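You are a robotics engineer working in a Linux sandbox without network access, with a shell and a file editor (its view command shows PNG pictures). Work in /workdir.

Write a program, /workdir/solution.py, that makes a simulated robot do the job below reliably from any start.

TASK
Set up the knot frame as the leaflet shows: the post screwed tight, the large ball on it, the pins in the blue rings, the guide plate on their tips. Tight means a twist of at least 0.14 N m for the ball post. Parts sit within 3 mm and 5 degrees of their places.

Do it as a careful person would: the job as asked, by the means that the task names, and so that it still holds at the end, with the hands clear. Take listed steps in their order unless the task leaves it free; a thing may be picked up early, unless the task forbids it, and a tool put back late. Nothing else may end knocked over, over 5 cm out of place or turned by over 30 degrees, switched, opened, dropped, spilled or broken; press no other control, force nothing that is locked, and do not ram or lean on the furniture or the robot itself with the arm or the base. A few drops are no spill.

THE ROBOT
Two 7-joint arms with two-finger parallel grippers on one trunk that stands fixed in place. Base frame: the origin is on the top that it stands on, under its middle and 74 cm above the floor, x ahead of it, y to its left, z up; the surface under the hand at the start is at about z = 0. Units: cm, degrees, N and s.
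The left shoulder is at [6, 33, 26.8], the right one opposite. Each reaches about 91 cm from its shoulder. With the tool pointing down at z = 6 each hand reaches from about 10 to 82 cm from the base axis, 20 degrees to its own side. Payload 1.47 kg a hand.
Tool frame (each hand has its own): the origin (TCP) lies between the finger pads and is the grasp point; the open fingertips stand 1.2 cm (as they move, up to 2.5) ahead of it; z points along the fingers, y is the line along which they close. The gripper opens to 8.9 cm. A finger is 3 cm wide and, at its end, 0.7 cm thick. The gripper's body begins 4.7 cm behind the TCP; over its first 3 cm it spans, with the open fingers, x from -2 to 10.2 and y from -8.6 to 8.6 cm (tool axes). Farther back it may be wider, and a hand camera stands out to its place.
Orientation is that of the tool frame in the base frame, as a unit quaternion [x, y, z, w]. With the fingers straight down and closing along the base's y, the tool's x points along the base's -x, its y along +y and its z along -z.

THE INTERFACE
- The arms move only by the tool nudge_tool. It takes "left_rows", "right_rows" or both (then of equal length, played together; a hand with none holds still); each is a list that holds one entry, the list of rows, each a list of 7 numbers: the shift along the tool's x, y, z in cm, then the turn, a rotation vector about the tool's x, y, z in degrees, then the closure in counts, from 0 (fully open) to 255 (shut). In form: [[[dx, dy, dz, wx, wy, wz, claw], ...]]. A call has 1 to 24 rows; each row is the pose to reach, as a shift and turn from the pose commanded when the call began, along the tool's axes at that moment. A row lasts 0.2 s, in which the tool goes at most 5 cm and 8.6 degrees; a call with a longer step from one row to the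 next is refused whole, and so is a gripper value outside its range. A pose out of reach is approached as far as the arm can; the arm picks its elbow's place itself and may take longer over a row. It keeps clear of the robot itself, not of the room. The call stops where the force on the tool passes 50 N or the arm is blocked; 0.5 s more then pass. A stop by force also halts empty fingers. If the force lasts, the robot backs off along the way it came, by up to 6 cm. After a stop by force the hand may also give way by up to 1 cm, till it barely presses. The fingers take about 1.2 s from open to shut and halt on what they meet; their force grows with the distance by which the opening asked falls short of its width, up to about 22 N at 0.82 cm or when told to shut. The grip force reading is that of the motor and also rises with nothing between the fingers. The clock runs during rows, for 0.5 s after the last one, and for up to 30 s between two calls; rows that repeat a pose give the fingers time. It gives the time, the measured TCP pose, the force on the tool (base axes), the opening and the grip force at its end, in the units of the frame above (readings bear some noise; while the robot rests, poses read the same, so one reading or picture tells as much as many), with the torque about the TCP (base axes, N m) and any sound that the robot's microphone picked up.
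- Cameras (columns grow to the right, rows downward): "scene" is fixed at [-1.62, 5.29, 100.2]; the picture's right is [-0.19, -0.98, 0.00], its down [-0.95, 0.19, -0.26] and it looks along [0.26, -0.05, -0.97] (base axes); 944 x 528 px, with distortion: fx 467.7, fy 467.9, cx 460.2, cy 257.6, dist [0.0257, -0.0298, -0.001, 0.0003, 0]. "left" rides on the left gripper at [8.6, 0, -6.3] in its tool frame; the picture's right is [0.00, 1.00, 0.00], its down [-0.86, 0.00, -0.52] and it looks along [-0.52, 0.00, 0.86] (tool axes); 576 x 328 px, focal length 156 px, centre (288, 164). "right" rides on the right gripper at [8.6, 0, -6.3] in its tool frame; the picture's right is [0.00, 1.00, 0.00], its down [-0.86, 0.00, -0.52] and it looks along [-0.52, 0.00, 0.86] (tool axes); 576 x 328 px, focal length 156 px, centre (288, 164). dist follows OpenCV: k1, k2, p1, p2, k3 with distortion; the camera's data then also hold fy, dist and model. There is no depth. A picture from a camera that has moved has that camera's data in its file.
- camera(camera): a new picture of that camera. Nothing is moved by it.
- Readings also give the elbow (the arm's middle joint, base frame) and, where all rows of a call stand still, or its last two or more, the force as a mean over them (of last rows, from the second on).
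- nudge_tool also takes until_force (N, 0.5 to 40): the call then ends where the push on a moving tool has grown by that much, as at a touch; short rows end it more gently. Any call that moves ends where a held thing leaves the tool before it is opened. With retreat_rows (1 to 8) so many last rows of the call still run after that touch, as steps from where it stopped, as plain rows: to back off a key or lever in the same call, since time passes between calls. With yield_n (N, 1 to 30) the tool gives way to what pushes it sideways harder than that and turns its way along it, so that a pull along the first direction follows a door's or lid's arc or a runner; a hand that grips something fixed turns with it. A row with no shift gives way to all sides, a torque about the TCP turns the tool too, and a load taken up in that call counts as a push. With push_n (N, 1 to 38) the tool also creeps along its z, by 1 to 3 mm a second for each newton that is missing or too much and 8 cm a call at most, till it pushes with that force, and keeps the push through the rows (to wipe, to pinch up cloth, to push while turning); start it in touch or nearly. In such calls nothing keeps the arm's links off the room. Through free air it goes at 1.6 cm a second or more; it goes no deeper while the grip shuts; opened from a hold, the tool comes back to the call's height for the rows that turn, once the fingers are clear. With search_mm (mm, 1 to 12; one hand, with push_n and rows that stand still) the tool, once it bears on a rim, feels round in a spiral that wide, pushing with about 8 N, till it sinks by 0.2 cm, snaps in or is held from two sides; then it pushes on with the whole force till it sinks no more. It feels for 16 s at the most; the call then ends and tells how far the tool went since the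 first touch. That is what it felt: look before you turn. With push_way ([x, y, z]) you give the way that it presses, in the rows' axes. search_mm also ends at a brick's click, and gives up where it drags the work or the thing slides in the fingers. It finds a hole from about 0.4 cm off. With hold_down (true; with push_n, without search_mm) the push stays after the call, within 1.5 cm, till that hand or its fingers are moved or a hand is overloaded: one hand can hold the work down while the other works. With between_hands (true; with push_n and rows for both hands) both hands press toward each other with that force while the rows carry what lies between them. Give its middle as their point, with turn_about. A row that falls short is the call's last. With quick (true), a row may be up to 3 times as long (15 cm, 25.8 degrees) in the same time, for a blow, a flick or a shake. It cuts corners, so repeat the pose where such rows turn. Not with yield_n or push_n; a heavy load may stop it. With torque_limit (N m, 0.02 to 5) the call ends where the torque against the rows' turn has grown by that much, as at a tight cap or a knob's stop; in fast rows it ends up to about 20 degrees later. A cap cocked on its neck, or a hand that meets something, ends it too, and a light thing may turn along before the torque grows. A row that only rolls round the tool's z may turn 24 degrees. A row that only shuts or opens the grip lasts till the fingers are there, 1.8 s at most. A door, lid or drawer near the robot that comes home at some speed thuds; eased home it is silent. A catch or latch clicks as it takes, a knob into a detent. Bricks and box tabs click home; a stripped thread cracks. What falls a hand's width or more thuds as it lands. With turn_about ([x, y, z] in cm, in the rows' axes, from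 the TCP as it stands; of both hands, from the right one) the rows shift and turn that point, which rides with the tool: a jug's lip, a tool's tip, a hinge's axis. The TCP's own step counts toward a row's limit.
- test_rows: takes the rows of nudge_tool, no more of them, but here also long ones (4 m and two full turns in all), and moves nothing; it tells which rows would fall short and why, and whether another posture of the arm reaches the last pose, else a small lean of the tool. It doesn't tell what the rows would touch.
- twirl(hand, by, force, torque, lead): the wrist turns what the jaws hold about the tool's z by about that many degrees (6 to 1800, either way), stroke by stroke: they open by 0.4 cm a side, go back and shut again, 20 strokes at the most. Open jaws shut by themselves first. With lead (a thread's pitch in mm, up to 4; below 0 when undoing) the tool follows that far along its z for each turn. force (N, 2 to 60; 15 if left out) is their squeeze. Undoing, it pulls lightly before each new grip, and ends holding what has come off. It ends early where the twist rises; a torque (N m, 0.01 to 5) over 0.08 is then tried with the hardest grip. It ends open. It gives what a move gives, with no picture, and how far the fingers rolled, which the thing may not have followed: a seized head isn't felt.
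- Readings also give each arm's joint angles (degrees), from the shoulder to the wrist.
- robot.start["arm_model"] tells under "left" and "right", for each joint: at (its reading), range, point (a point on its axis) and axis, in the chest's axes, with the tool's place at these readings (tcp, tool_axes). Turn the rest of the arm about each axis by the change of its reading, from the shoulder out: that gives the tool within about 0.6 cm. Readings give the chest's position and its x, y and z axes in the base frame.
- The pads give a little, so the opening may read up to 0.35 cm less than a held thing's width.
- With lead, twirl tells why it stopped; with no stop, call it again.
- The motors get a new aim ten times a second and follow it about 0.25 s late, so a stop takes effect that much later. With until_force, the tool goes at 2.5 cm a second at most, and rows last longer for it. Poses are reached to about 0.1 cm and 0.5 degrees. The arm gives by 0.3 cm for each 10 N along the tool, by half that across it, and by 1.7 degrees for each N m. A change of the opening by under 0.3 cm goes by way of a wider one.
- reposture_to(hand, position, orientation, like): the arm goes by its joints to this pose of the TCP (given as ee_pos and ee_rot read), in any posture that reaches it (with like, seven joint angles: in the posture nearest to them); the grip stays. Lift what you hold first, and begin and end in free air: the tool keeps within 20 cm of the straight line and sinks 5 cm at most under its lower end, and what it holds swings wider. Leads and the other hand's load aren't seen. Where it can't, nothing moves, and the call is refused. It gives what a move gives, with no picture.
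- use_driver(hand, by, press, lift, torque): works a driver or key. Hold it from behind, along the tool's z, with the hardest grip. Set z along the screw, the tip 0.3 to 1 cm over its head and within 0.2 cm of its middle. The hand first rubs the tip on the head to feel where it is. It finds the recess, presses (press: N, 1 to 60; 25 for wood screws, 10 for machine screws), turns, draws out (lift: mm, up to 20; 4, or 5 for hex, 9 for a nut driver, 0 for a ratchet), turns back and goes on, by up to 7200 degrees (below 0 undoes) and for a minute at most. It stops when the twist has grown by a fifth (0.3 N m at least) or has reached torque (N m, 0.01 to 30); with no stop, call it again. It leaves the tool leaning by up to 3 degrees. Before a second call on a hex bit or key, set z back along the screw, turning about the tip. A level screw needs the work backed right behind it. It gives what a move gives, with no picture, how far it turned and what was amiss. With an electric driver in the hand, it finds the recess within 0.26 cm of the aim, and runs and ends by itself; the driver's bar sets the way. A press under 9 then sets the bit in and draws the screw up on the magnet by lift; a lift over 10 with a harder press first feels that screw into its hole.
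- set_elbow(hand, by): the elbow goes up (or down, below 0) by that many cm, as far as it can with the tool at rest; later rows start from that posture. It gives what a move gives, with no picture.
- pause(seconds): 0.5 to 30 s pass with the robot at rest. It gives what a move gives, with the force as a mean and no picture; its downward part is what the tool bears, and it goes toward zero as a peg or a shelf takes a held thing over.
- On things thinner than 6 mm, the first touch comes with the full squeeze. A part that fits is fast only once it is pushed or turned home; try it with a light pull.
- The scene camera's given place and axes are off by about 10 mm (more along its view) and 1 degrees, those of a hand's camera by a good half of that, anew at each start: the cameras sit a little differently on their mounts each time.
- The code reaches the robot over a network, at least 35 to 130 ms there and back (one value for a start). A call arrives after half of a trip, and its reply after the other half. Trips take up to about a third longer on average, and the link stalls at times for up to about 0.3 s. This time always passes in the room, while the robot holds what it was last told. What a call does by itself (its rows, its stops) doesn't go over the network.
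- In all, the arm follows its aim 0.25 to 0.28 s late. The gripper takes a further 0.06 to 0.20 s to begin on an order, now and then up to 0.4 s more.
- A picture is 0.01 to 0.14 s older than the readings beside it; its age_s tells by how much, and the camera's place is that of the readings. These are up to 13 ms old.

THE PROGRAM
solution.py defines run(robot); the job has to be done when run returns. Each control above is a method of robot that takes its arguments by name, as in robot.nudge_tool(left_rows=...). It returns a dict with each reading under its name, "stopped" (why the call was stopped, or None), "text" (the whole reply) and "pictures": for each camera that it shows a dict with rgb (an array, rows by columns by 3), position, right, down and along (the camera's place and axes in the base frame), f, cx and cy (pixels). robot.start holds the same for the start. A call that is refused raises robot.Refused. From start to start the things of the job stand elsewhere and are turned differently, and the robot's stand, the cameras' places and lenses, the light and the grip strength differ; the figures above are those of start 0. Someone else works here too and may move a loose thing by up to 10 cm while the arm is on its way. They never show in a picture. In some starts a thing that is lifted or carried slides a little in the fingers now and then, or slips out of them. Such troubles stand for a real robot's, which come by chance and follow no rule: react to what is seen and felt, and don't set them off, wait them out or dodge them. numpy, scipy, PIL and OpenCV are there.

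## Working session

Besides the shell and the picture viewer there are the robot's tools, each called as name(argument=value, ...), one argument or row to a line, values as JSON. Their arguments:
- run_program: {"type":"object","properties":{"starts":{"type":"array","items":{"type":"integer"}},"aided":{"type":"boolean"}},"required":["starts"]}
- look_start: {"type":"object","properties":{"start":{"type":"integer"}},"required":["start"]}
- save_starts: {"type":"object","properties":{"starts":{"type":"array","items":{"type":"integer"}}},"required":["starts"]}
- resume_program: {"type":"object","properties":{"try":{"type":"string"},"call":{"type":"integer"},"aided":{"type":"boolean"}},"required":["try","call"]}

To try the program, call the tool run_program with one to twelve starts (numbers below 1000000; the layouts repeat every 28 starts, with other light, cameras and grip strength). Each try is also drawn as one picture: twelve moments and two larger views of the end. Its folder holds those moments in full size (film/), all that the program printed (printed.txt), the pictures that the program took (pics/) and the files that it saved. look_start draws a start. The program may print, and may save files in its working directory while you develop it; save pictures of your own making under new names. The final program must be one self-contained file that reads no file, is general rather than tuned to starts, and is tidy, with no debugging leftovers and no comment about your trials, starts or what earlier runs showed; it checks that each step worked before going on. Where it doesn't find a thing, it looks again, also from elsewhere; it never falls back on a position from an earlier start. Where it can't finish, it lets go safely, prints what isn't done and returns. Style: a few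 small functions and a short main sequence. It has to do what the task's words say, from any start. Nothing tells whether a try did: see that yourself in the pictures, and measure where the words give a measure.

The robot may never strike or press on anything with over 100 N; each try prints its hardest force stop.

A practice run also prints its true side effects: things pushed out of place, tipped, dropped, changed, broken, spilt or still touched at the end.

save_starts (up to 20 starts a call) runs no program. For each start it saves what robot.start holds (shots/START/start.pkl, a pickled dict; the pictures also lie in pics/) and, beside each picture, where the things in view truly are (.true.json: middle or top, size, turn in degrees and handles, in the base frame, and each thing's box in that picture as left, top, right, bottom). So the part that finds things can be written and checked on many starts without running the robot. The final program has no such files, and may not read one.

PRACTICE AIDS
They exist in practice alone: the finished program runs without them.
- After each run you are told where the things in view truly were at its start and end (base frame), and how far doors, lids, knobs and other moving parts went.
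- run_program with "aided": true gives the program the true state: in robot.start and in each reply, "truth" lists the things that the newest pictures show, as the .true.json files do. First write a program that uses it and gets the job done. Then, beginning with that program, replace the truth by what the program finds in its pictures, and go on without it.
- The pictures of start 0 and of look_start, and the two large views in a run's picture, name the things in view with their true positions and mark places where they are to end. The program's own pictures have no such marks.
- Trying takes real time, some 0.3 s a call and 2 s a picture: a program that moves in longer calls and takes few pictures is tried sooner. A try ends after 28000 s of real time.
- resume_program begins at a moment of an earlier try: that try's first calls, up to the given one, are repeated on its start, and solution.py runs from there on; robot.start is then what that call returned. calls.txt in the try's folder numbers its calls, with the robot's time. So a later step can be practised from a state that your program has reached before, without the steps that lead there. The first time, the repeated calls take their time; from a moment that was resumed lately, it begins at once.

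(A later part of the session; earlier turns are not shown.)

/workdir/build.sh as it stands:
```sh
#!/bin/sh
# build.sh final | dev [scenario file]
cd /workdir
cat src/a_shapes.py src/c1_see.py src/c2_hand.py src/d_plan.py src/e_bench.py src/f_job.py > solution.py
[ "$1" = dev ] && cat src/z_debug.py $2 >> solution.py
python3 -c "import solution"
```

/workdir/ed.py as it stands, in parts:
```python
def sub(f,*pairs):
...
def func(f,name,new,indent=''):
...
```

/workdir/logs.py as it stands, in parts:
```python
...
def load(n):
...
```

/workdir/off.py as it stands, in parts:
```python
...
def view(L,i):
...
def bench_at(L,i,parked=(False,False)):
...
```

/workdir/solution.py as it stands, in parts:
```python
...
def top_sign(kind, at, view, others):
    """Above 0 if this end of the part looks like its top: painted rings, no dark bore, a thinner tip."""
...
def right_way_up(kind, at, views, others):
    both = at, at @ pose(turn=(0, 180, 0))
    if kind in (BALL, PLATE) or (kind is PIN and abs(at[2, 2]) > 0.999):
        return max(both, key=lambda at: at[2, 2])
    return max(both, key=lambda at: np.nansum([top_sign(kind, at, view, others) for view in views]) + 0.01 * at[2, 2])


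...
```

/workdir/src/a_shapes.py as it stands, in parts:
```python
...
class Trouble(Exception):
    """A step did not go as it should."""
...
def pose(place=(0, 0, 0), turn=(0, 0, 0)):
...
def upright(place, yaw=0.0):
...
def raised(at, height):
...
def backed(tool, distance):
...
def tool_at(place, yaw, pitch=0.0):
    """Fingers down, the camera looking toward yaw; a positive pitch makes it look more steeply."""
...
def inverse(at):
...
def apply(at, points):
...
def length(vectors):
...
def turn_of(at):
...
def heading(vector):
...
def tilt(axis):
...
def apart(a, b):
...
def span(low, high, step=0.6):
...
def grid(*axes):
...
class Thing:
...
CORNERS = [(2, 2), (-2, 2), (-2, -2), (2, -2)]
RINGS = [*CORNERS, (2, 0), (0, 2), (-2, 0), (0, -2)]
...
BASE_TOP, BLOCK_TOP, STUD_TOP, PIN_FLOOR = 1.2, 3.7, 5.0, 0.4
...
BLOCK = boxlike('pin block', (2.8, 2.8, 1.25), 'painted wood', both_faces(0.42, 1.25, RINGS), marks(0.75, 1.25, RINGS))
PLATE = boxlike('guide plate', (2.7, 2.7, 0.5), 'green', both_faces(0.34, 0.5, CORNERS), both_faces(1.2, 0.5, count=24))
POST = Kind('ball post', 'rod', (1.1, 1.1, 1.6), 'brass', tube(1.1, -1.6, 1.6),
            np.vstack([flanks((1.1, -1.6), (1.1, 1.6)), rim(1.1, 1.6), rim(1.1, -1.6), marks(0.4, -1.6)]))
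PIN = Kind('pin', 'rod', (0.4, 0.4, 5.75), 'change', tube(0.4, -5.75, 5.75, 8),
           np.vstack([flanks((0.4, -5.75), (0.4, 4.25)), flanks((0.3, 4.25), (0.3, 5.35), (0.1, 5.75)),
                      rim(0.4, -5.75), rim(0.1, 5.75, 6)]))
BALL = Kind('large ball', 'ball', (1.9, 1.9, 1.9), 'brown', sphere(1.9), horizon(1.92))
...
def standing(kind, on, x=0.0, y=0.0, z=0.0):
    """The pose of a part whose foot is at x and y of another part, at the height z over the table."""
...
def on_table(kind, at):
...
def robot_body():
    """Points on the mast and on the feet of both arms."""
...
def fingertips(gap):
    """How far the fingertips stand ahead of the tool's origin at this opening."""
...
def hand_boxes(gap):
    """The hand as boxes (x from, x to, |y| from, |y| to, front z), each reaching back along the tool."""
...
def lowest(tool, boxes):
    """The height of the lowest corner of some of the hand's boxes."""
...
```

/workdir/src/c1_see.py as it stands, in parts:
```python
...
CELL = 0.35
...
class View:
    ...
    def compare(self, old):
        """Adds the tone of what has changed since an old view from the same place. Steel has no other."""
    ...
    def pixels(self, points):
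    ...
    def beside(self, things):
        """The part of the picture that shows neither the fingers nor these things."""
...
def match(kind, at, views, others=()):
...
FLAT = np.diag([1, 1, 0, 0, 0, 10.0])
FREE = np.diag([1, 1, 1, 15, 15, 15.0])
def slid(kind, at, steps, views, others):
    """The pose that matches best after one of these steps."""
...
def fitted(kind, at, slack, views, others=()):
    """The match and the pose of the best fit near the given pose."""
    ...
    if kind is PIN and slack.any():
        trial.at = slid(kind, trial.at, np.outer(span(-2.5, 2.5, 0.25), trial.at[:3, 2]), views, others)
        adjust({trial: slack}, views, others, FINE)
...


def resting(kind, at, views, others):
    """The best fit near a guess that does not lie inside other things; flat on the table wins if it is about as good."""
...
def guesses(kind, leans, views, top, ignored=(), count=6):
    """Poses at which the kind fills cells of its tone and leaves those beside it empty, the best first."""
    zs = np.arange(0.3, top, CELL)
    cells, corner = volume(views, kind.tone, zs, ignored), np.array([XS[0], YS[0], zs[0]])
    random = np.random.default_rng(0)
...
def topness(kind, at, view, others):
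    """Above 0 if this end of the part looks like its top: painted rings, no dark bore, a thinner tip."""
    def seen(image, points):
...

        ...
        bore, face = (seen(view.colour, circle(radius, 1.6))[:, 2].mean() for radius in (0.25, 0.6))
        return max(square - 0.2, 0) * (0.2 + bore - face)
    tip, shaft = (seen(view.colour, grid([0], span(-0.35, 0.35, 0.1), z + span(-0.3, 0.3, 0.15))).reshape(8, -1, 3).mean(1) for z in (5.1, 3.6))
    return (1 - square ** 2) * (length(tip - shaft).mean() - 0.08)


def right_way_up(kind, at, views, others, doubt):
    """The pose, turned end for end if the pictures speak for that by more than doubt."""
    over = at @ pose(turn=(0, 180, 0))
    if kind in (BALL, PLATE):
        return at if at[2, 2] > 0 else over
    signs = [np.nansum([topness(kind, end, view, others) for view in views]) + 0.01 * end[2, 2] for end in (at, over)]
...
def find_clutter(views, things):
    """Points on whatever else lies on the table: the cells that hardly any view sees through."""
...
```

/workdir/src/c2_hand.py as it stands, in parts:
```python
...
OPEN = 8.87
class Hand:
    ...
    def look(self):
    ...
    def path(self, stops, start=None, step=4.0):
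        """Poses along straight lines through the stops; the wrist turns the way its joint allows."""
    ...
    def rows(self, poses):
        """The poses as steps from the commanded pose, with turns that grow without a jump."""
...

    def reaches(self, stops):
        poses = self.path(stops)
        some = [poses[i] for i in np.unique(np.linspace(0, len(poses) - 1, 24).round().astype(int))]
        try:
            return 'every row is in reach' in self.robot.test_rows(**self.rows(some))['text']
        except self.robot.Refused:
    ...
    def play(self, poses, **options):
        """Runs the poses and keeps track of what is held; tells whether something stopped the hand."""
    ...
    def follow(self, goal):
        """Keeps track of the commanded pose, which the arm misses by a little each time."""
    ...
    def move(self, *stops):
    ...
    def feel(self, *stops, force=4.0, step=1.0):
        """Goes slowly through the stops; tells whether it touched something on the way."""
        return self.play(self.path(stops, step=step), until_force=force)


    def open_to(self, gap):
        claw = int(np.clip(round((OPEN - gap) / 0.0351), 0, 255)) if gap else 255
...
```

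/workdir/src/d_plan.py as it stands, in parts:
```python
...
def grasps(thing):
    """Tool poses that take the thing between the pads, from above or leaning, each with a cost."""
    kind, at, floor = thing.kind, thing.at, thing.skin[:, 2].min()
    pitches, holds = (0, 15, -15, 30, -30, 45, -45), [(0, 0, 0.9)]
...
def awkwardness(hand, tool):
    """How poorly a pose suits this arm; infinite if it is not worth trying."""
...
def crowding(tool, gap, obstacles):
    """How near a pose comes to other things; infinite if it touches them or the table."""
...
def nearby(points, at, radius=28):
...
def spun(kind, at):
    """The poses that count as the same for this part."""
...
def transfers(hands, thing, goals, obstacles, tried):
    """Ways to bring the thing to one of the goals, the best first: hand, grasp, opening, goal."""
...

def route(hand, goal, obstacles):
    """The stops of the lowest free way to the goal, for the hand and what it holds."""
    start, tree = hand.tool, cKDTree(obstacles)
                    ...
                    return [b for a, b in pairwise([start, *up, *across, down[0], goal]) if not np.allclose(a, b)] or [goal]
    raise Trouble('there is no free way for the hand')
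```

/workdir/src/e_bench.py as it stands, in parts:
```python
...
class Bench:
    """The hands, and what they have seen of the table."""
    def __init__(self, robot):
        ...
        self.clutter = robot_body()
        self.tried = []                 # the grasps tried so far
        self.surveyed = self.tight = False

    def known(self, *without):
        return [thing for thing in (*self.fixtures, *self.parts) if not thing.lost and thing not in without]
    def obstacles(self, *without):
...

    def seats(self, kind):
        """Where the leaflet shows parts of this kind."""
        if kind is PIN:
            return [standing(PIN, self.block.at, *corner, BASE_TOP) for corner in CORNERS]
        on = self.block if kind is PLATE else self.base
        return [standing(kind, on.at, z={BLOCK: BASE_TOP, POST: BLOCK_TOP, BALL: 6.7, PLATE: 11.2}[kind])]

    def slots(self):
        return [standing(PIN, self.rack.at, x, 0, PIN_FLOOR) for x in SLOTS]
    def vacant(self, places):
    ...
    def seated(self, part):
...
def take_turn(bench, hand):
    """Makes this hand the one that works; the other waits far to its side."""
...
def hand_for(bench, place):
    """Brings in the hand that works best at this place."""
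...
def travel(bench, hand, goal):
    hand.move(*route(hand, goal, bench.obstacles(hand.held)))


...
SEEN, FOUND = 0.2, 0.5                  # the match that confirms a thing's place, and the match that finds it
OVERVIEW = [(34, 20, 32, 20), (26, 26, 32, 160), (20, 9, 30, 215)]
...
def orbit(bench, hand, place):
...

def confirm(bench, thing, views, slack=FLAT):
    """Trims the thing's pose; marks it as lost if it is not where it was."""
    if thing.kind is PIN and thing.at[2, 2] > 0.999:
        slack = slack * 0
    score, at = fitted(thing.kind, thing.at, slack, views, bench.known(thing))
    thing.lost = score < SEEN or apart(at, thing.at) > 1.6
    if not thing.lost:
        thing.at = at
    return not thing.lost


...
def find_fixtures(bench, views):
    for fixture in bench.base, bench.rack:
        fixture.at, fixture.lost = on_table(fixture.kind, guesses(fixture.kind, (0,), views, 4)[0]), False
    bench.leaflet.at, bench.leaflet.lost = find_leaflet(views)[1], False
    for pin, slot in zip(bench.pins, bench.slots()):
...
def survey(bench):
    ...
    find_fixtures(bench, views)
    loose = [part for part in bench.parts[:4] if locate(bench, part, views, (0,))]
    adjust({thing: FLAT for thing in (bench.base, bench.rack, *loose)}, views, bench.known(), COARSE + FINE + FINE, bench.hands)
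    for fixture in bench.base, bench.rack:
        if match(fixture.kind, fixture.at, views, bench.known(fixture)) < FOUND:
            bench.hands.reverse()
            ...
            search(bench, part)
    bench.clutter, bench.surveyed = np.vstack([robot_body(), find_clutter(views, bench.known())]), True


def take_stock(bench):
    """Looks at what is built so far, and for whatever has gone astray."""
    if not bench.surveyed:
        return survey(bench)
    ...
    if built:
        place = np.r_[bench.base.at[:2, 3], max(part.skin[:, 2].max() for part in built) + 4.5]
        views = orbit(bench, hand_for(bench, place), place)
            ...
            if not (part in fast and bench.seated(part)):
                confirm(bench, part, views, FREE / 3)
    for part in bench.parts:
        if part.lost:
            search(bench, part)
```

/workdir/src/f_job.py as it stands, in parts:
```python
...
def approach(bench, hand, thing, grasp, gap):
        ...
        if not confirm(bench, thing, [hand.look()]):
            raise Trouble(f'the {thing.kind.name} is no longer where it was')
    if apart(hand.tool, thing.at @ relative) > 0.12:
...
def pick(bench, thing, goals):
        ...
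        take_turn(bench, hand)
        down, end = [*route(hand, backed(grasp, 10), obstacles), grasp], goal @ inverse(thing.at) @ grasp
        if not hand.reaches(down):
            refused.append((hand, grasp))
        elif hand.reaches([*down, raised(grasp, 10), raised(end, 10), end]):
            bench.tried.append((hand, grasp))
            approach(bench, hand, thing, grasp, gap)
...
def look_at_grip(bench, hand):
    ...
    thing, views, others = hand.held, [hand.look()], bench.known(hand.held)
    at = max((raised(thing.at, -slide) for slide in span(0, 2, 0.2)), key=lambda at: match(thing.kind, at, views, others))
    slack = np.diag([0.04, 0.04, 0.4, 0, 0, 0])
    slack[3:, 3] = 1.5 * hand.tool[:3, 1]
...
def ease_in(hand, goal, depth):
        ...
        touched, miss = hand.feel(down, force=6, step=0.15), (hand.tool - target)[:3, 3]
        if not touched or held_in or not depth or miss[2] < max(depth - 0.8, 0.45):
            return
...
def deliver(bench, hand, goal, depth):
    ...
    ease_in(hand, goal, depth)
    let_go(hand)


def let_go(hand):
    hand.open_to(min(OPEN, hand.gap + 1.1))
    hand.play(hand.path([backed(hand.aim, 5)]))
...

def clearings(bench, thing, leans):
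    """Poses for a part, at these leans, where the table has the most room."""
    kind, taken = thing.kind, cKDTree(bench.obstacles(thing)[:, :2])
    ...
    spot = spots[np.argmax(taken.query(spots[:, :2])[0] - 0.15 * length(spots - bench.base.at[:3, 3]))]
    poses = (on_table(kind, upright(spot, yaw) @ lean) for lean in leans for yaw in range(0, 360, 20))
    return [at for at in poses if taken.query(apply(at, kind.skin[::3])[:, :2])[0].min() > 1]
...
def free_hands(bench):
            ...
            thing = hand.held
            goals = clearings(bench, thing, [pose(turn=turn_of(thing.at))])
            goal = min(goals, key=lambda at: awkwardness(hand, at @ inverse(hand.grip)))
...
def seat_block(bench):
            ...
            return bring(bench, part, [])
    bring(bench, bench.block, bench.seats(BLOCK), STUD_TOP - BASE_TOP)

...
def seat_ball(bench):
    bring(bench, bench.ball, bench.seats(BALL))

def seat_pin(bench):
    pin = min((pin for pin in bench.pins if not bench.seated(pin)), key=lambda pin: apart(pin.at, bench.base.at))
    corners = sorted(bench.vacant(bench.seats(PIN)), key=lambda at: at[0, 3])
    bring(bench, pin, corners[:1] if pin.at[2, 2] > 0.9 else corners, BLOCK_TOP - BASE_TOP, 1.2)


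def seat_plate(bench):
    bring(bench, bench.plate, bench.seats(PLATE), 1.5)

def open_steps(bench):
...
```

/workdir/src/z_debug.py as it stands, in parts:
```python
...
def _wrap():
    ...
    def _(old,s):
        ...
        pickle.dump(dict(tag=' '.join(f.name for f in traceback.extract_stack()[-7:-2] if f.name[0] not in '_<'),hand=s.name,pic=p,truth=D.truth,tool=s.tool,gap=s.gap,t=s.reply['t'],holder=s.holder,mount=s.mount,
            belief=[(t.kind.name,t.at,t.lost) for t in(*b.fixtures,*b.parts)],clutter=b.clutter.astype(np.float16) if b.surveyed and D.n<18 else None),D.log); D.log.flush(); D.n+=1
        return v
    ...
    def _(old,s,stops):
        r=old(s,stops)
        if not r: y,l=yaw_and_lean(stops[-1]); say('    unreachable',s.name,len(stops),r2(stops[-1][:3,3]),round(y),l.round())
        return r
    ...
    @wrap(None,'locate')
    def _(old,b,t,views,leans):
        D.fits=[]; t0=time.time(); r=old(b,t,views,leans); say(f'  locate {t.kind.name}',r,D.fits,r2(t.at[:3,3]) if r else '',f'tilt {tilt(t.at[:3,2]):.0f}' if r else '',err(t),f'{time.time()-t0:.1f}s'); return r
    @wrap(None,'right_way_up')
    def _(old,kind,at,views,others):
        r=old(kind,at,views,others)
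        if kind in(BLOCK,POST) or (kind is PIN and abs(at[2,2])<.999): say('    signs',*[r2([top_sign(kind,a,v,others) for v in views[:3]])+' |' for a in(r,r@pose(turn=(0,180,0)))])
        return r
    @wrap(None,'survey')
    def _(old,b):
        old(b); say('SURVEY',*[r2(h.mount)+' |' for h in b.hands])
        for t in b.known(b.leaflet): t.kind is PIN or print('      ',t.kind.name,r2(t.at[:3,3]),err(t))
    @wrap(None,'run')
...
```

```bash
cd /workdir && python3 - <<'EOF'
from ed import *
sub('c1_see','''(0.2 + bore - face)
    tip, shaft = (seen(view.colour, grid([0], span(-0.35, 0.35, 0.1), z + span(-0.3, 0.3, 0.15))).reshape(8, -1, 3).mean(1) for z in (5.1, 3.6))
    return (1 - square ** 2) * (length(tip - shaft).mean() - 0.08)
''','''(0.27 + bore - face)
    light = seen(view.colour, grid([0], span(-0.3, 0.3, 0.1), np.arange(3.3, 5.15, 0.1)))[:, 2].reshape(-1, 19).mean(0)
    size = length(np.subtract(*view.pixels(apply(at, np.outer((4.75, 3.75), Z)))))
    return size ** 2 / 50 * (abs(2 * light[3:-3] - light[:-6] - light[6:]).max() - 0.06)
''','painted rings, no dark bore, a thinner tip','painted rings, no dark bore, a shoulder below the tip',
'''    if kind in (BALL, PLATE):
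        return at if''','''    if kind in (BALL, PLATE) or (kind is PIN and abs(at[2, 2]) > 0.999):
        return at if''',
'''    zs = np.arange(0.3, top, CELL)
    cells,''','''    if kind.tone not in views[0].tones:
        return []
    zs = np.arange(0.3, top, CELL)
    cells,''',
'span(-2.5, 2.5, 0.25)','span(-3, 3, 0.25)')

sub('d_plan','thing.kind, thing.at, thing.skin[:, 2].min()','thing.kind, thing.at, max(0, thing.skin[:, 2].min())',
'''    """The stops of the lowest free way to the goal, for the hand and what it holds."""''','''    """The stops of the lowest free way to the goal, for the hand and what it holds, if there is one."""''',
'''    raise Trouble('there is no free way for the hand')
''','')
sub('d_plan','def route(','''def shoves(hands, thing, obstacles):
    """Ways to push a thing along the table into free room with the shut fingers, the best first: hand, start, end."""
    skin, here = thing.skin, nearby(obstacles, thing.at)
    floor, ways = max(0, skin[:, 2].min()), []
    walls = cKDTree(here[here[:, 2] > floor + 0.2])
    lying = thing.kind is PIN
    for yaw in heading(thing.at[:3, 2 * lying]) + np.arange(0, 360, 180 if lying else 30):
        line = upright(thing.at[:3, 3] * (1, 1, 0), yaw)
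        behind, way = apply(inverse(line), skin)[:, 0].min(), line[:3, 0]
        for distance, side, turn, pitch in product((4, 8), (0, 0.6, -0.6), range(0, 360, 90), (0, 25, -25)):
            rooms = [walls.query(skin[::3] + way * d)[0] for d in span(0, distance, 1)]
            tool = backed(line @ tool_at((behind - 2.4, side, 0), turn, pitch), fingertips(0))
            start = raised(tool, floor + 0.25 - lowest(tool, hand_boxes(0)[:1]))
            poses = [pose(way * d) @ start for d in span(0, distance + 0.8, 1.5)]
            cost = abs(side) - min(np.percentile(rooms[-1], 75), 4) + 10 * max(np.mean(room < 0.2) for room in rooms)
            cost += max(crowding(tool, 0, here) for tool in poses) / 4
            ways += [(cost + awkwardness(hand, start) + hand.parked, hand, start, poses[-1]) for hand in hands]
    return [way[1:] for way in sorted(ways, key=lambda w: w[0]) if way[0] < np.inf]


def route(''')
sub('c2_hand','''    def reaches(self, stops):
        poses = self.path(stops)
''','''    def reaches(self, stops):
        if not stops:
            return False
        poses = self.path(stops)
''','''until_force=force)


''','''until_force=force)

''')

sub('e_bench','''        self.tried = []                 # the grasps tried so far
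        self.surveyed = self.tight = False
''','''        self.tried = []                 # the grasps tried so far
        self.album = []                 # earlier views, each set with the poses that the parts had then
        self.tight = False
''','''    def seats(self, kind):''','''    def keep(self, views):
        self.album = [*self.album[:2], (views, {part: part.at for part in self.parts})]

    def seats(self, kind):''',
'''        return [standing(PIN, self.block.at, *corner, BASE_TOP) for corner in CORNERS]
'''[1:],'''        return self.holes()[:4]
'''[1:],
'''    def slots(self):''','''    def holes(self):
        return [standing(PIN, self.block.at, *ring, BASE_TOP) for ring in RINGS]

    def slots(self):''',
'''    hand.move(*route(hand, goal, bench.obstacles(hand.held)))
''','''    way = route(hand, goal, bench.obstacles(hand.held))
    if not way:
        raise Trouble('there is no free way for the hand')
    hand.move(*way)
''')
func('e_bench','locate','''
def retake(bench, thing, earlier, then):
    """Takes earlier views again, and marks in them what has changed and where the thing was."""
    hand, views = earlier[0].hand, []
    take_turn(bench, hand)
    for old in earlier:
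        travel(bench, hand, old.tool)
        hand.open_to(OPEN)
        views.append(hand.look())
        views[-1].compare(old, Thing(thing.kind, then[thing]))
    return views, [Thing(part.kind, at) for part, at in then.items()]


def locate(bench, thing, views, ghosts=(), leans=None):
    """Takes the best fit in these views as the thing's pose, if it is good enough. Ghosts are things that have gone."""
    kind, known, taken = thing.kind, bench.known(thing), cKDTree(bench.obstacles(thing))
    ignored = [*ghosts, *(other for other in known if other not in (bench.base, bench.rack, bench.block))]
    starts = guesses(kind, leans or LEANS[kind], views, 14, ignored) + [thing.at] * (thing.at is not None and not ghosts)
    fits = [resting(kind, at, views, known) for at in starts]
    fits = [(score, at) for score, at in fits if np.median(taken.query(apply(at, kind.skin[::3]))[0]) > 0.3]
    if kind is PIN:
        spots = bench.vacant(bench.slots() + bench.holes() * bench.seated(bench.block))
        fits += [(match(PIN, at, views, known) * 1.2, at) for at in spots if ghosts or apart(at, thing.at) < 1]
    score, at = max(fits, key=lambda fit: fit[0], default=(0, None))
    if score > FOUND:
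        thing.at, thing.lost = right_way_up(kind, at, views, known, 0), False
    return score > FOUND
''')
EOF
grep -n "def compare" -A8 src/c1_see.py
```

```text
69:    def compare(self, old):
70-        """Adds the tone of what has changed since an old view from the same place. Steel has no other."""
71-        warp = self.onto(0.8) @ inverse(old.onto(0.8))
72-        before = cv2.warpPerspective(old.colour, warp, self.rgb.shape[1::-1], borderMode=cv2.BORDER_REPLICATE)
73-        before += cv2.medianBlur(np.clip((self.colour - before) * 100 + 128, 0, 255).astype(np.uint8), 31) / np.float32(100) - 1.28
74-        beyond = np.maximum(self.colour - cv2.dilate(before, None), cv2.erode(before, None) - self.colour)
75-        self.tones['change'] = np.clip(length(beyond.clip(0)) / 0.06 - 0.2, 0, 1)
76-
77-    @property
```

```bash
cd /workdir && python3 - <<'EOF'
from ed import *
sub('c1_see','''    def compare(self, old):
        """Adds the tone of what has changed since an old view from the same place. Steel has no other."""''','''    def compare(self, old, doubtful):
        """Adds the tone of what may have changed since an old view from the same place. Steel has no other."""''',
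'''np.clip(length(beyond.clip(0)) / 0.06 - 0.2, 0, 1)''','''np.clip(length(beyond.clip(0)) / 0.06 - 0.2, 1 - self.beside(doubtful), 1)''')
sub('e_bench','views[-1].compare(old, Thing(thing.kind, then[thing]))','views[-1].compare(old, [Thing(thing.kind, then[thing])])',
'(bench.base, bench.rack, bench.block))]','(bench.base, bench.block))]')
func('e_bench','confirm','''
def confirm(bench, thing, views, slack=FLAT):
    """Trims the thing's pose, or marks it as lost; tells whether it lies about as was thought."""
    thought, others = thing.at, bench.known(thing)
    score, at = fitted(thing.kind, thought, slack * (thing.kind is not PIN or thought[2, 2] < 0.999), views, others)
    thing.lost = score < SEEN or apart(at, thought) > 1.6
    if not thing.lost:
        thing.at = right_way_up(thing.kind, at, views, others, 0.1)
    return not thing.lost and thing.at[:3, 2] @ thought[:3, 2] > 0
''')
func('e_bench','search','''
def lookouts(bench, thing):
    """Sets of views in which to seek a thing: round where it was last, then over the whole table."""
    if thing.kind is PIN:
        yield from (retake(bench, thing, *earlier) for earlier in bench.album[::-1])
    else:
        for place in [at[:3, 3] * (1, 1, 0) for at in [thing.at] if at is not None] + list(grid((25, 12, 38), (0, 22, -22), [0])):
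            yield orbit(bench, hand_for(bench, place), place + 22 * Z), ()


def search(bench, thing):
    """Finds a lost thing, and then looks at it from near by."""
    for views, ghosts in lookouts(bench, thing):
        if locate(bench, thing, views, ghosts):
            place = np.r_[thing.at[:2, 3], thing.skin[:, 2].max() + 6]
            views, thing.lost = orbit(bench, hand_for(bench, place), place), True
            if locate(bench, thing, views):
                return
    raise Trouble(f'the {thing.kind.name} is nowhere to be seen')
''')
sub('e_bench','''        fixture.at, fixture.lost = on_table(fixture.kind, guesses(fixture.kind, (0,), views, 4)[0]), False
''','''        fits = [fitted(fixture.kind, on_table(fixture.kind, at), FLAT, views) for at in guesses(fixture.kind, (0,), views, 4)]
        fixture.at, fixture.lost = max(fits, key=lambda fit: fit[0])[1], False
''','locate(bench, part, views, (0,))','locate(bench, part, views, leans=(0,))',
'bench.known(fixture)) < FOUND:','bench.known(fixture)) < 2 * SEEN:',
'''    bench.clutter, bench.surveyed = np.vstack([robot_body(), find_clutter(views, bench.known())]), True
''','''    bench.clutter = np.vstack([robot_body(), find_clutter(views, bench.known())])
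    for hand in bench.hands:
        bench.keep([view for view in views if view.hand is hand][:len(OVERVIEW)])
''','if not bench.surveyed:','if not bench.album:',
'''for part in built) + 4.5]''','''for part in built) + 5]''',
'''                confirm(bench, part, views, FREE / 3)
''','''                confirm(bench, part, views, FREE / 3)
        if all(not pin.lost and pin.at[2, 2] > 0.999 for pin in bench.pins):
            bench.keep(views)
''')
sub('f_job','''        down, end = [*route(hand, backed(grasp, 10), obstacles), grasp], goal @ inverse(thing.at) @ grasp
        if not hand.reaches(down):
            refused.append((hand, grasp))
        elif hand.reaches([*down, raised(grasp, 10), raised(end, 10), end]):
''','''        way, end = route(hand, backed(grasp, 10), obstacles), goal @ inverse(thing.at) @ grasp
        if not (way and hand.reaches([*way, grasp])):
            refused.append((hand, grasp))
        elif hand.reaches([*way, grasp, raised(grasp, 10), raised(end, 10), end]):
''',"is no longer where it was')","does not lie as it did')",
'or not depth or','or depth <= 0 or',
'''    at = max((raised(thing.at, -slide) for slide in span(0, 2, 0.2)), key=lambda at: match(thing.kind, at, views, others))
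''','''    at = slid(thing.kind, thing.at, np.outer(span(0, 2, 0.2), -Z), views, others)
''')
func('f_job','bring','''
def shove(bench, thing):
    """Pushes a part out of a spot where the fingers cannot get round it, if there is a way to."""
    obstacles = bench.obstacles()
    for hand, start, end in shoves(bench.hands, thing, bench.obstacles(thing))[:12]:
        take_turn(bench, hand)
        hand.open_to(0)
        way = route(hand, backed(start, 4), obstacles)
        if way and hand.reaches([*way, start, end]):
            hand.move(*way)
            if not hand.feel(start):
                hand.feel(end, force=6)
            let_go(hand)
            return True
    return False


def bring(bench, thing, places, rim=0.0, early=0.0):
    """Moves a part to one of these places or, where no grip allows that, to where it is easier to take."""
    if put(bench, thing, places, rim, early):
        return True
    leans = [pose()] * (thing.kind is not PIN) + [pose(turn=(0, 90, 0)), pose(turn=turn_of(thing.at))]
    thing.lost = ((thing.kind is PIN and thing.at[2, 2] < 0.9 and put(bench, thing, bench.vacant(bench.slots()), 1.8, 0.5))
                  or any(put(bench, thing, clearings(bench, thing, lean), early=0.3) for lean in leans) or shove(bench, thing))
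    return thing.lost
''')
sub('f_job','def clearings(bench, thing, leans):','def clearings(bench, thing, lean):','at these leans, where','at this lean, where',
'for lean in leans for yaw in','for yaw in','clearings(bench, thing, [pose(turn=turn_of(thing.at))])','clearings(bench, thing, pose(turn=turn_of(thing.at)))',
'    bring(bench, bench.block,','    return bring(bench, bench.block,','    bring(bench, bench.ball,','    return bring(bench, bench.ball,','    bring(bench, bench.plate,','    return bring(bench, bench.plate,',
'''    let_go(hand)


def seat_ball''','''    let_go(hand)
    return bench.tight


def seat_ball''',
'''    pin = min((pin for pin in bench.pins if not bench.seated(pin)), key=lambda pin: apart(pin.at, bench.base.at))
    corners = sorted(bench.vacant(bench.seats(PIN)), key=lambda at: at[0, 3])
    bring(bench, pin, corners[:1] if pin.at[2, 2] > 0.9 else corners, BLOCK_TOP - BASE_TOP, 1.2)
''','''    pins = sorted((pin for pin in bench.pins if not bench.seated(pin)), key=lambda pin: (pin.at[2, 2] > 0.999, apart(pin.at, bench.base.at)))
    corners = sorted(bench.vacant(bench.seats(PIN)), key=lambda at: at[0, 3])
    return any(bring(bench, pin, corners[:1] if pin.at[2, 2] > 0.9 else corners, BLOCK_TOP - BASE_TOP, 1.2) for pin in pins)
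''')
func('f_job','run','''
def next_step(bench):
    """Looks at the work and does the first step that is open; tells whether there was one."""
    take_stock(bench)
    for name, step in open_steps(bench).items():
        if not step(bench):
            raise Trouble(f'there is no way to get {name}')
        return True
    return False


def run(robot):
    bench, troubles = Bench(robot), []

    def attempt(action, *args):
        try:
            return action(bench, *args)
        except (Trouble, robot.Refused) as trouble:
            print('Trouble:', trouble)
            troubles.append(str(trouble))

    for _ in range(50):
        more = attempt(next_step)
        if more is None:
            attempt(free_hands)
        if more is False or max(map(troubles.count, troubles), default=0) > 5:
            break
    for hand in bench.hands:
        attempt(park, hand)
    for name in open_steps(bench):
        print('Not done:', name)
''')
sub('z_debug','if b.surveyed and D.n<18','if b.album and not hasattr(D,"cl") and not setattr(D,"cl",1)',
'''    def _(old,b,t,views,leans):
        D.fits=[]; t0=time.time(); r=old(b,t,views,leans);''','''    def _(old,b,t,views,*a,**k):
        D.fits=[]; t0=time.time(); r=old(b,t,views,*a,**k);''',
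'''    def _(old,kind,at,views,others):
        r=old(kind,at,views,others)
        if kind in(BLOCK,POST) or (kind is PIN and abs(at[2,2])<.999): say('    signs',*[r2([top_sign(kind,a,v,others) for v in views[:3]])+' |' for a in(r,r@pose(turn=(0,180,0)))])
        return r
''','''    def _(old,kind,at,views,others,doubt):
        r=old(kind,at,views,others,doubt)
        if kind in(BLOCK,POST) or (kind is PIN and abs(at[2,2])<.999):
            s=[np.nansum([topness(kind,a,v,others) for v in views]) for a in(r,r@pose(turn=(0,180,0)))]
            if (doubt and r is not at) or (s[0]-s[1]<.03 and r[2,2]<.9): say('    signs',r2(s),'FLIP'*bool(doubt and r is not at))
        return r
    @wrap(None,'shove')
    def _(old,b,t):
        say('SHOVE',t.kind.name,r2(t.at[:3,3])); r=old(b,t); say('  shoved',r); return r
''',"if not r: y,l=","if not r and stops: y,l=",
"for t in b.known(b.leaflet): t.kind is PIN or print('      ',t.kind.name,r2(t.at[:3,3]),err(t))","print('   ',*[t.kind.name[-5:]+err(t)[3:].replace(' 0.00','').replace('0.','.')+';' for t in b.known(b.leaflet) if t.kind is not PIN])",
"r=old(b,t,views,*a,**k); say(","r=old(b,t,views,*a,**k); (r and 'leans' in k) or say(")
EOF
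cat > scen/drop.py <<'EOF'
DROPS={BLOCK:0,POST:1,BALL:0,PIN:5,PLATE:1}
_deliver=deliver
def deliver(bench,hand,goal,depth):
    thing=hand.held; rng=np.random.default_rng(int(abs(hand.tool[:3,3]).sum()*1000))
    if DROPS[thing.kind]<=0 or length((goal-bench.base.at)[:2,3])>4 or getattr(thing,'dropped',0)>=1: return _deliver(bench,hand,goal,depth)
    DROPS[thing.kind]-=1; thing.dropped=getattr(thing,'dropped',0)+1
    hand.feel(raised(hand.aim,2),force=10)
    P=hand.path(route(hand,raised(goal,depth+2.5)@inverse(hand.grip),bench.obstacles(thing)),step=2.5); P+=P[-1:]*5
    k=rng.integers(2,len(P)-4)
    if k>14: hand.play(P[:k-12]); P=P[k-12:]; k=12
    P=P[:k+5]; rows=hand.rows(P)
    for r in rows[hand.name+'_rows'][0][k:]: r[6]=int((OPEN-thing.kind.width-.35)/.0351)
    hand.reply=hand.robot.nudge_tool(**rows); hand.follow(P[-1]); thing.at=hand.tool@hand.grip; hand.held=None; hand.claw=None; thing.lost=True
    say('FORCED DROP',thing.kind.name,r2(thing.at[:3,3]))
    raise Trouble(f'forced drop {rng.random():.3f}')
EOF
./build.sh dev scen/drop.py && cat > t11.py <<'EOF'
from off import *
sel=lambda b:max(b.pins,key=lambda p:tilt(p.at[:3,2]))
for run,i,sel in (('017_start4',89,sel),('017_start11',111,sel),('017_start1',43,lambda b:b.post)):
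    L=load(run); b=bench_at(L,i); t=sel(b); ob=b.obstacles(t); print(run)
    for name,places,early in (('seat',b.vacant(b.seats(t.kind)),1.2),('slots',b.vacant(b.slots()),.5),('laid',clearings(b,t,pose(turn=(0,90,0))),0.3)):
        goals=[g for at in places for g in spun(t.kind,raised(at,early))]
        t0=time.time(); w=transfers(b.hands,t,goals,ob,[]) if goals else []; print(name,len(goals),len(w),round(time.time()-t0,1))
    t0=time.time(); S=shoves(b.hands,t,ob); print('shoves',len(S),round(time.time()-t0,1),[(h.name,s[:3,3],e[:3,3]) for h,s,e in S[:1]])
EOF
python3 t11.py
```

```text
017_start4
seat 96 34 0.7
slots 24 21 0.4
laid 432 63 2.3
shoves 75 0.5 [('right', array([16.71, 15.23,  2.64]), array([19.73, 11.49,  2.64]))]
017_start11
seat 96 0 0.2
slots 24 0 0.2
laid 432 0 1.2
shoves 3 0.4 [('right', array([36.  , -6.35,  4.  ]), array([ 33.39, -10.38,   4.  ]))]
017_start1
seat 24 0 0.6
slots 0 0 0.0
laid 432 0 3.1
shoves 31 4.0 [('right', array([31.3 , -7.96,  2.64]), array([26.62, -9.03,  2.64]))]
```

```bash
cd /workdir && python3 - <<'EOF'
from ed import *
sub('f_job','''                  or any(put(bench, thing, clearings(bench, thing, lean), early=0.3) for lean in leans) or shove(bench, thing))
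''','''                  or any(put(bench, thing, clearings(bench, thing, lean), early=early) for early in (0.3, 1.5) for lean in leans)
                  or shove(bench, thing))
''')
EOF
./build.sh dev scen/drop.py; cat > show.sh <<'EOF'
#!/bin/sh
# show.sh NNN : condensed logs
for d in /workdir/runs/$1_start$2*; do echo "== $d"; grep -v "confirm3 .* moved 0.0\|confirm3 ball post .* moved 0.[45]\|  ends \|twirl\|^Trouble: forced\|  ease to" $d/dbg.txt | awk '/unreachable/{n++;next} n{print "   (" n " unreachable)";n=0} {print}' | sed 's/ real [0-9]*$//; s/ F \[.*\] gap/ gap/; s/ 0\.00/ 0/g; s/ -0\.00/ 0/g; s/ [0-9.]*s$//; s/ v[0-9]*\]/]/' | cut -c1-${3:-150}; done
EOF
chmod +x show.sh
```

```text
(no output)
```

run_program(
  starts=[5,7,9,13],
  aided=true,
)

```text
start 5: the program ran to its end; ended at 4626 s after 2536 calls; force stops 0; side effects: none; picture: runs/018_start5/film.png
truly, at the start (base frame, cm): pin block middle [34.9, 12.3, 1.3], turned -59.0 degrees; large core ball middle [35.0, -15.5, 1.9], turned -29.0 degrees; frame pin middle [26.5, -19.2, 6.2], turned 90.0 degrees; frame pin middle [30.0, -21.0, 6.2], turned 90.0 degrees; frame pin middle [33.6, -22.9, 6.2], turned 90.0 degrees; frame pin middle [37.1, -24.8, 6.2], turned 90.0 degrees; guide plate middle [38.0, 1.8, 0.5], turned 109.0 degrees; ball post middle [45.8, -4.8, 1.6], turned 173.0 degrees; spindle cap middle [43.8, 24.0, 0.9], turned -90.0 degrees; knot frame leaflet middle [60.4, -4.5, 13.3], turned -84.0 degrees; thumb nut middle [37.8, 25.0, 0.8], turned -90.0 degrees; red buckle tongue middle [27.9, 22.2, 0.7], turned -10.0 degrees; short post middle [37.1, 33.7, 3.1], turned 96.0 degrees; small core ball middle [40.3, -12.9, 2.1], turned 90.0 degrees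; green bobbin middle [45.3, 38.5, 2.2], turned 90.0 degrees; bobbin spindle middle [44.8, 47.4, 4.2], turned 90.0 degrees
truly, at the end (base frame, cm): pin block middle [28.3, -6.0, 2.5], turned -90.0 degrees; large core ball middle [28.3, -6.0, 8.6], turned -6.0 degrees; frame pin middle [25.9, -6.2, 4.1], turned -176.0 degrees; frame pin middle [29.4, -17.5, 0.4], turned -110.0 degrees; frame pin middle [33.6, -22.9, 6.2], turned 90.0 degrees; frame pin middle [37.1, -24.8, 6.2], turned 90.0 degrees; guide plate middle [38.0, 1.8, 0.5], turned 109.0 degrees; ball post middle [28.3, -6.0, 5.3], turned -27.0 degrees; cuff loom bed middle [30.4, 50.0, 2.1], turned -90.0 degrees

start 7: the program ran to its end; ended at 1869 s after 954 calls; force stops 0; side effects: none; picture: runs/018_start7/film.png
truly, at the start (base frame, cm): pin block middle [28.4, 20.8, 1.3], turned -113.0 degrees; large core ball middle [33.4, -6.0, 1.9], turned -110.0 degrees; frame pin middle [26.5, -9.2, 6.2], turned 90.0 degrees; frame pin middle [30.0, -11.1, 6.2], turned 90.0 degrees; frame pin middle [33.6, -12.9, 6.2], turned 90.0 degrees; frame pin middle [37.1, -14.8, 6.2], turned 90.0 degrees; guide plate middle [14.3, 22.9, 0.5], turned -161.0 degrees; ball post middle [17.7, -9.1, 1.6], turned -14.0 degrees; knot frame leaflet middle [55.9, 2.6, 13.3], turned -96.0 degrees; small core ball middle [40.3, -2.9, 2.1], turned 90.0 degrees; red buckle tongue middle [27.9, 32.2, 0.7], turned -10.0 degrees; thumb nut middle [37.8, 35.0, 0.8], turned -90.0 degrees; spindle cap middle [43.8, 34.0, 0.9], turned -90.0 degrees; short post middle [37.1, 43.6, 3.1], turned 96.0 degrees
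truly, at the end (base frame, cm): pin block middle [28.3, 4.0, 2.5], turned -90.0 degrees; large core ball middle [28.3, 4.0, 8.6], turned 105.0 degrees; frame pin middle [26.4, 5.9, 7.0], turned 145.0 degrees; frame pin middle [24.9, -3.8, 0.4], turned 69.0 degrees; frame pin middle [36.5, 3.3, 0.4], turned 156.0 degrees; frame pin middle [37.1, -14.8, 6.2], turned 90.0 degrees; guide plate middle [14.3, 23.0, 0.5], turned -162.0 degrees; ball post middle [28.3, 4.0, 5.3], turned 158.0 degrees; cuff loom bed middle [30.4, 60.0, 2.1], turned -90.0 degrees; long post middle [37.0, 78.5, 3.1], turned -95.0 degrees; bobbin spindle middle [44.8, 62.6, 4.2], turned 90.0 degrees; orange bobbin middle [45.3, 71.5, 2.2], turned 90.0 degrees; bobbin spindle middle [44.8, 57.4, 4.2], turned 90.0 degrees; green bobbin middle [45.3, 48.5, 2.2], turned 90.0 degrees; short post middle [37.1, 43.6, 3.1], turned 96.0 degrees

start 9: the program ran to its end; ended at 1108 s after 634 calls; force stops 0; side effects: none; picture: runs/018_start9/film.png
truly, at the start (base frame, cm): pin block middle [17.8, -21.2, 1.3], turned -162.0 degrees; large core ball middle [26.7, -35.5, 1.9], turned 162.0 degrees; frame pin middle [26.5, -24.2, 6.2], turned 90.0 degrees; frame pin middle [30.0, -26.1, 6.2], turned 90.0 degrees; frame pin middle [33.6, -27.9, 6.2], turned 90.0 degrees; frame pin middle [37.1, -29.8, 6.2], turned 90.0 degrees; guide plate middle [42.2, 7.0, 0.5], turned 76.0 degrees; knot frame leaflet middle [58.6, -1.1, 13.3], turned -89.0 degrees; small core ball middle [40.3, -17.9, 2.1], turned 90.0 degrees; spindle cap middle [43.8, 19.0, 0.9], turned -90.0 degrees; thumb nut middle [37.8, 20.0, 0.8], turned -90.0 degrees; red buckle tongue middle [27.9, 17.2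, 0.7], turned -10.0 degrees; short post middle [37.1, 28.6, 3.1], turned 96.0 degrees; green bobbin middle [45.3, 33.5, 2.2], turned 90.0 degrees
truly, at the end (base frame, cm): pin block middle [28.3, -11.0, 2.5], turned 180.0 degrees; large core ball middle [13.7, -28.7, 1.9], turned -87.0 degrees; frame pin middle [37.7, -8.2, 0.4], turned -9.0 degrees; frame pin middle [30.0, -26.1, 6.2], turned 90.0 degrees; frame pin middle [33.6, -27.9, 6.2], turned 90.0 degrees; frame pin middle [37.1, -29.8, 6.2], turned 90.0 degrees; guide plate middle [42.2, 7.0, 0.5], turned 76.0 degrees; ball post middle [28.3, -11.0, 5.3], turned 18.0 degrees; long post middle [37.0, 63.5, 3.1], turned -95.0 degrees; orange bobbin middle [45.3, 56.5, 2.2], turned 90.0 degrees; cuff loom bed middle [30.4, 45.0, 2.1], turned -90.0 degrees; bobbin spindle middle [44.8, 47.6, 4.2], turned 90.0 degrees; bobbin spindle middle [44.8, 42.4, 4.2], turned 90.0 degrees

start 13: the program ran to its end; ended at 2000 s after 918 calls; force stops 0; side effects: none; picture: runs/018_start13/film.png
truly, at the start (base frame, cm): pin block middle [20.5, 4.8, 1.3], turned 1.0 degrees; large core ball middle [40.1, -2.6, 1.9], turned 163.0 degrees; frame pin middle [26.5, -24.2, 6.2], turned 90.0 degrees; frame pin middle [30.0, -26.0, 6.2], turned 90.0 degrees; frame pin middle [33.6, -27.9, 6.2], turned 90.0 degrees; frame pin middle [37.1, -29.8, 6.2], turned 90.0 degrees; guide plate middle [34.9, 7.7, 0.5], turned 85.0 degrees; ball post middle [31.2, 0.1, 1.6], turned -58.0 degrees; spindle cap middle [43.8, 19.0, 0.9], turned -90.0 degrees; thumb nut middle [37.8, 20.0, 0.8], turned -90.0 degrees; knot frame leaflet middle [60.2, -15.8, 13.3], turned -105.0 degrees; red buckle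 tongue middle [27.9, 17.2, 0.7], turned -10.0 degrees; small core ball middle [40.3, -17.9, 2.1], turned 90.0 degrees; short post middle [37.1, 28.7, 3.1], turned 96.0 degrees; green bobbin middle [45.3, 33.5, 2.2], turned 90.0 degrees
truly, at the end (base frame, cm): pin block middle [28.3, -11.0, 2.5], turned 0.0 degrees; large core ball middle [28.3, -11.0, 8.6], turned 164.0 degrees; frame pin middle [26.3, -9.0, 7.0], turned -34.0 degrees; frame pin middle [30.3, -9.0, 7.0], turned -100.0 degrees; frame pin middle [28.3, -22.8, 2.5], turned -30.0 degrees; frame pin middle [39.9, -24.9, 1.6], turned 169.0 degrees; guide plate middle [34.9, 7.7, 0.5], turned 85.0 degrees; ball post middle [28.3, -11.0, 5.3], turned -101.0 degrees; long post middle [37.0, 63.5, 3.1], turned -95.0 degrees; orange bobbin middle [45.3, 56.5, 2.2], turned 90.0 degrees; cuff loom bed middle [30.4, 45.0, 2.1], turned -90.0 degrees; bobbin spindle middle [44.8, 47.6, 4.2], turned 90.0 degrees; bobbin spindle middle [44.8, 42.4, 4.2], turned 90.0 degrees
```

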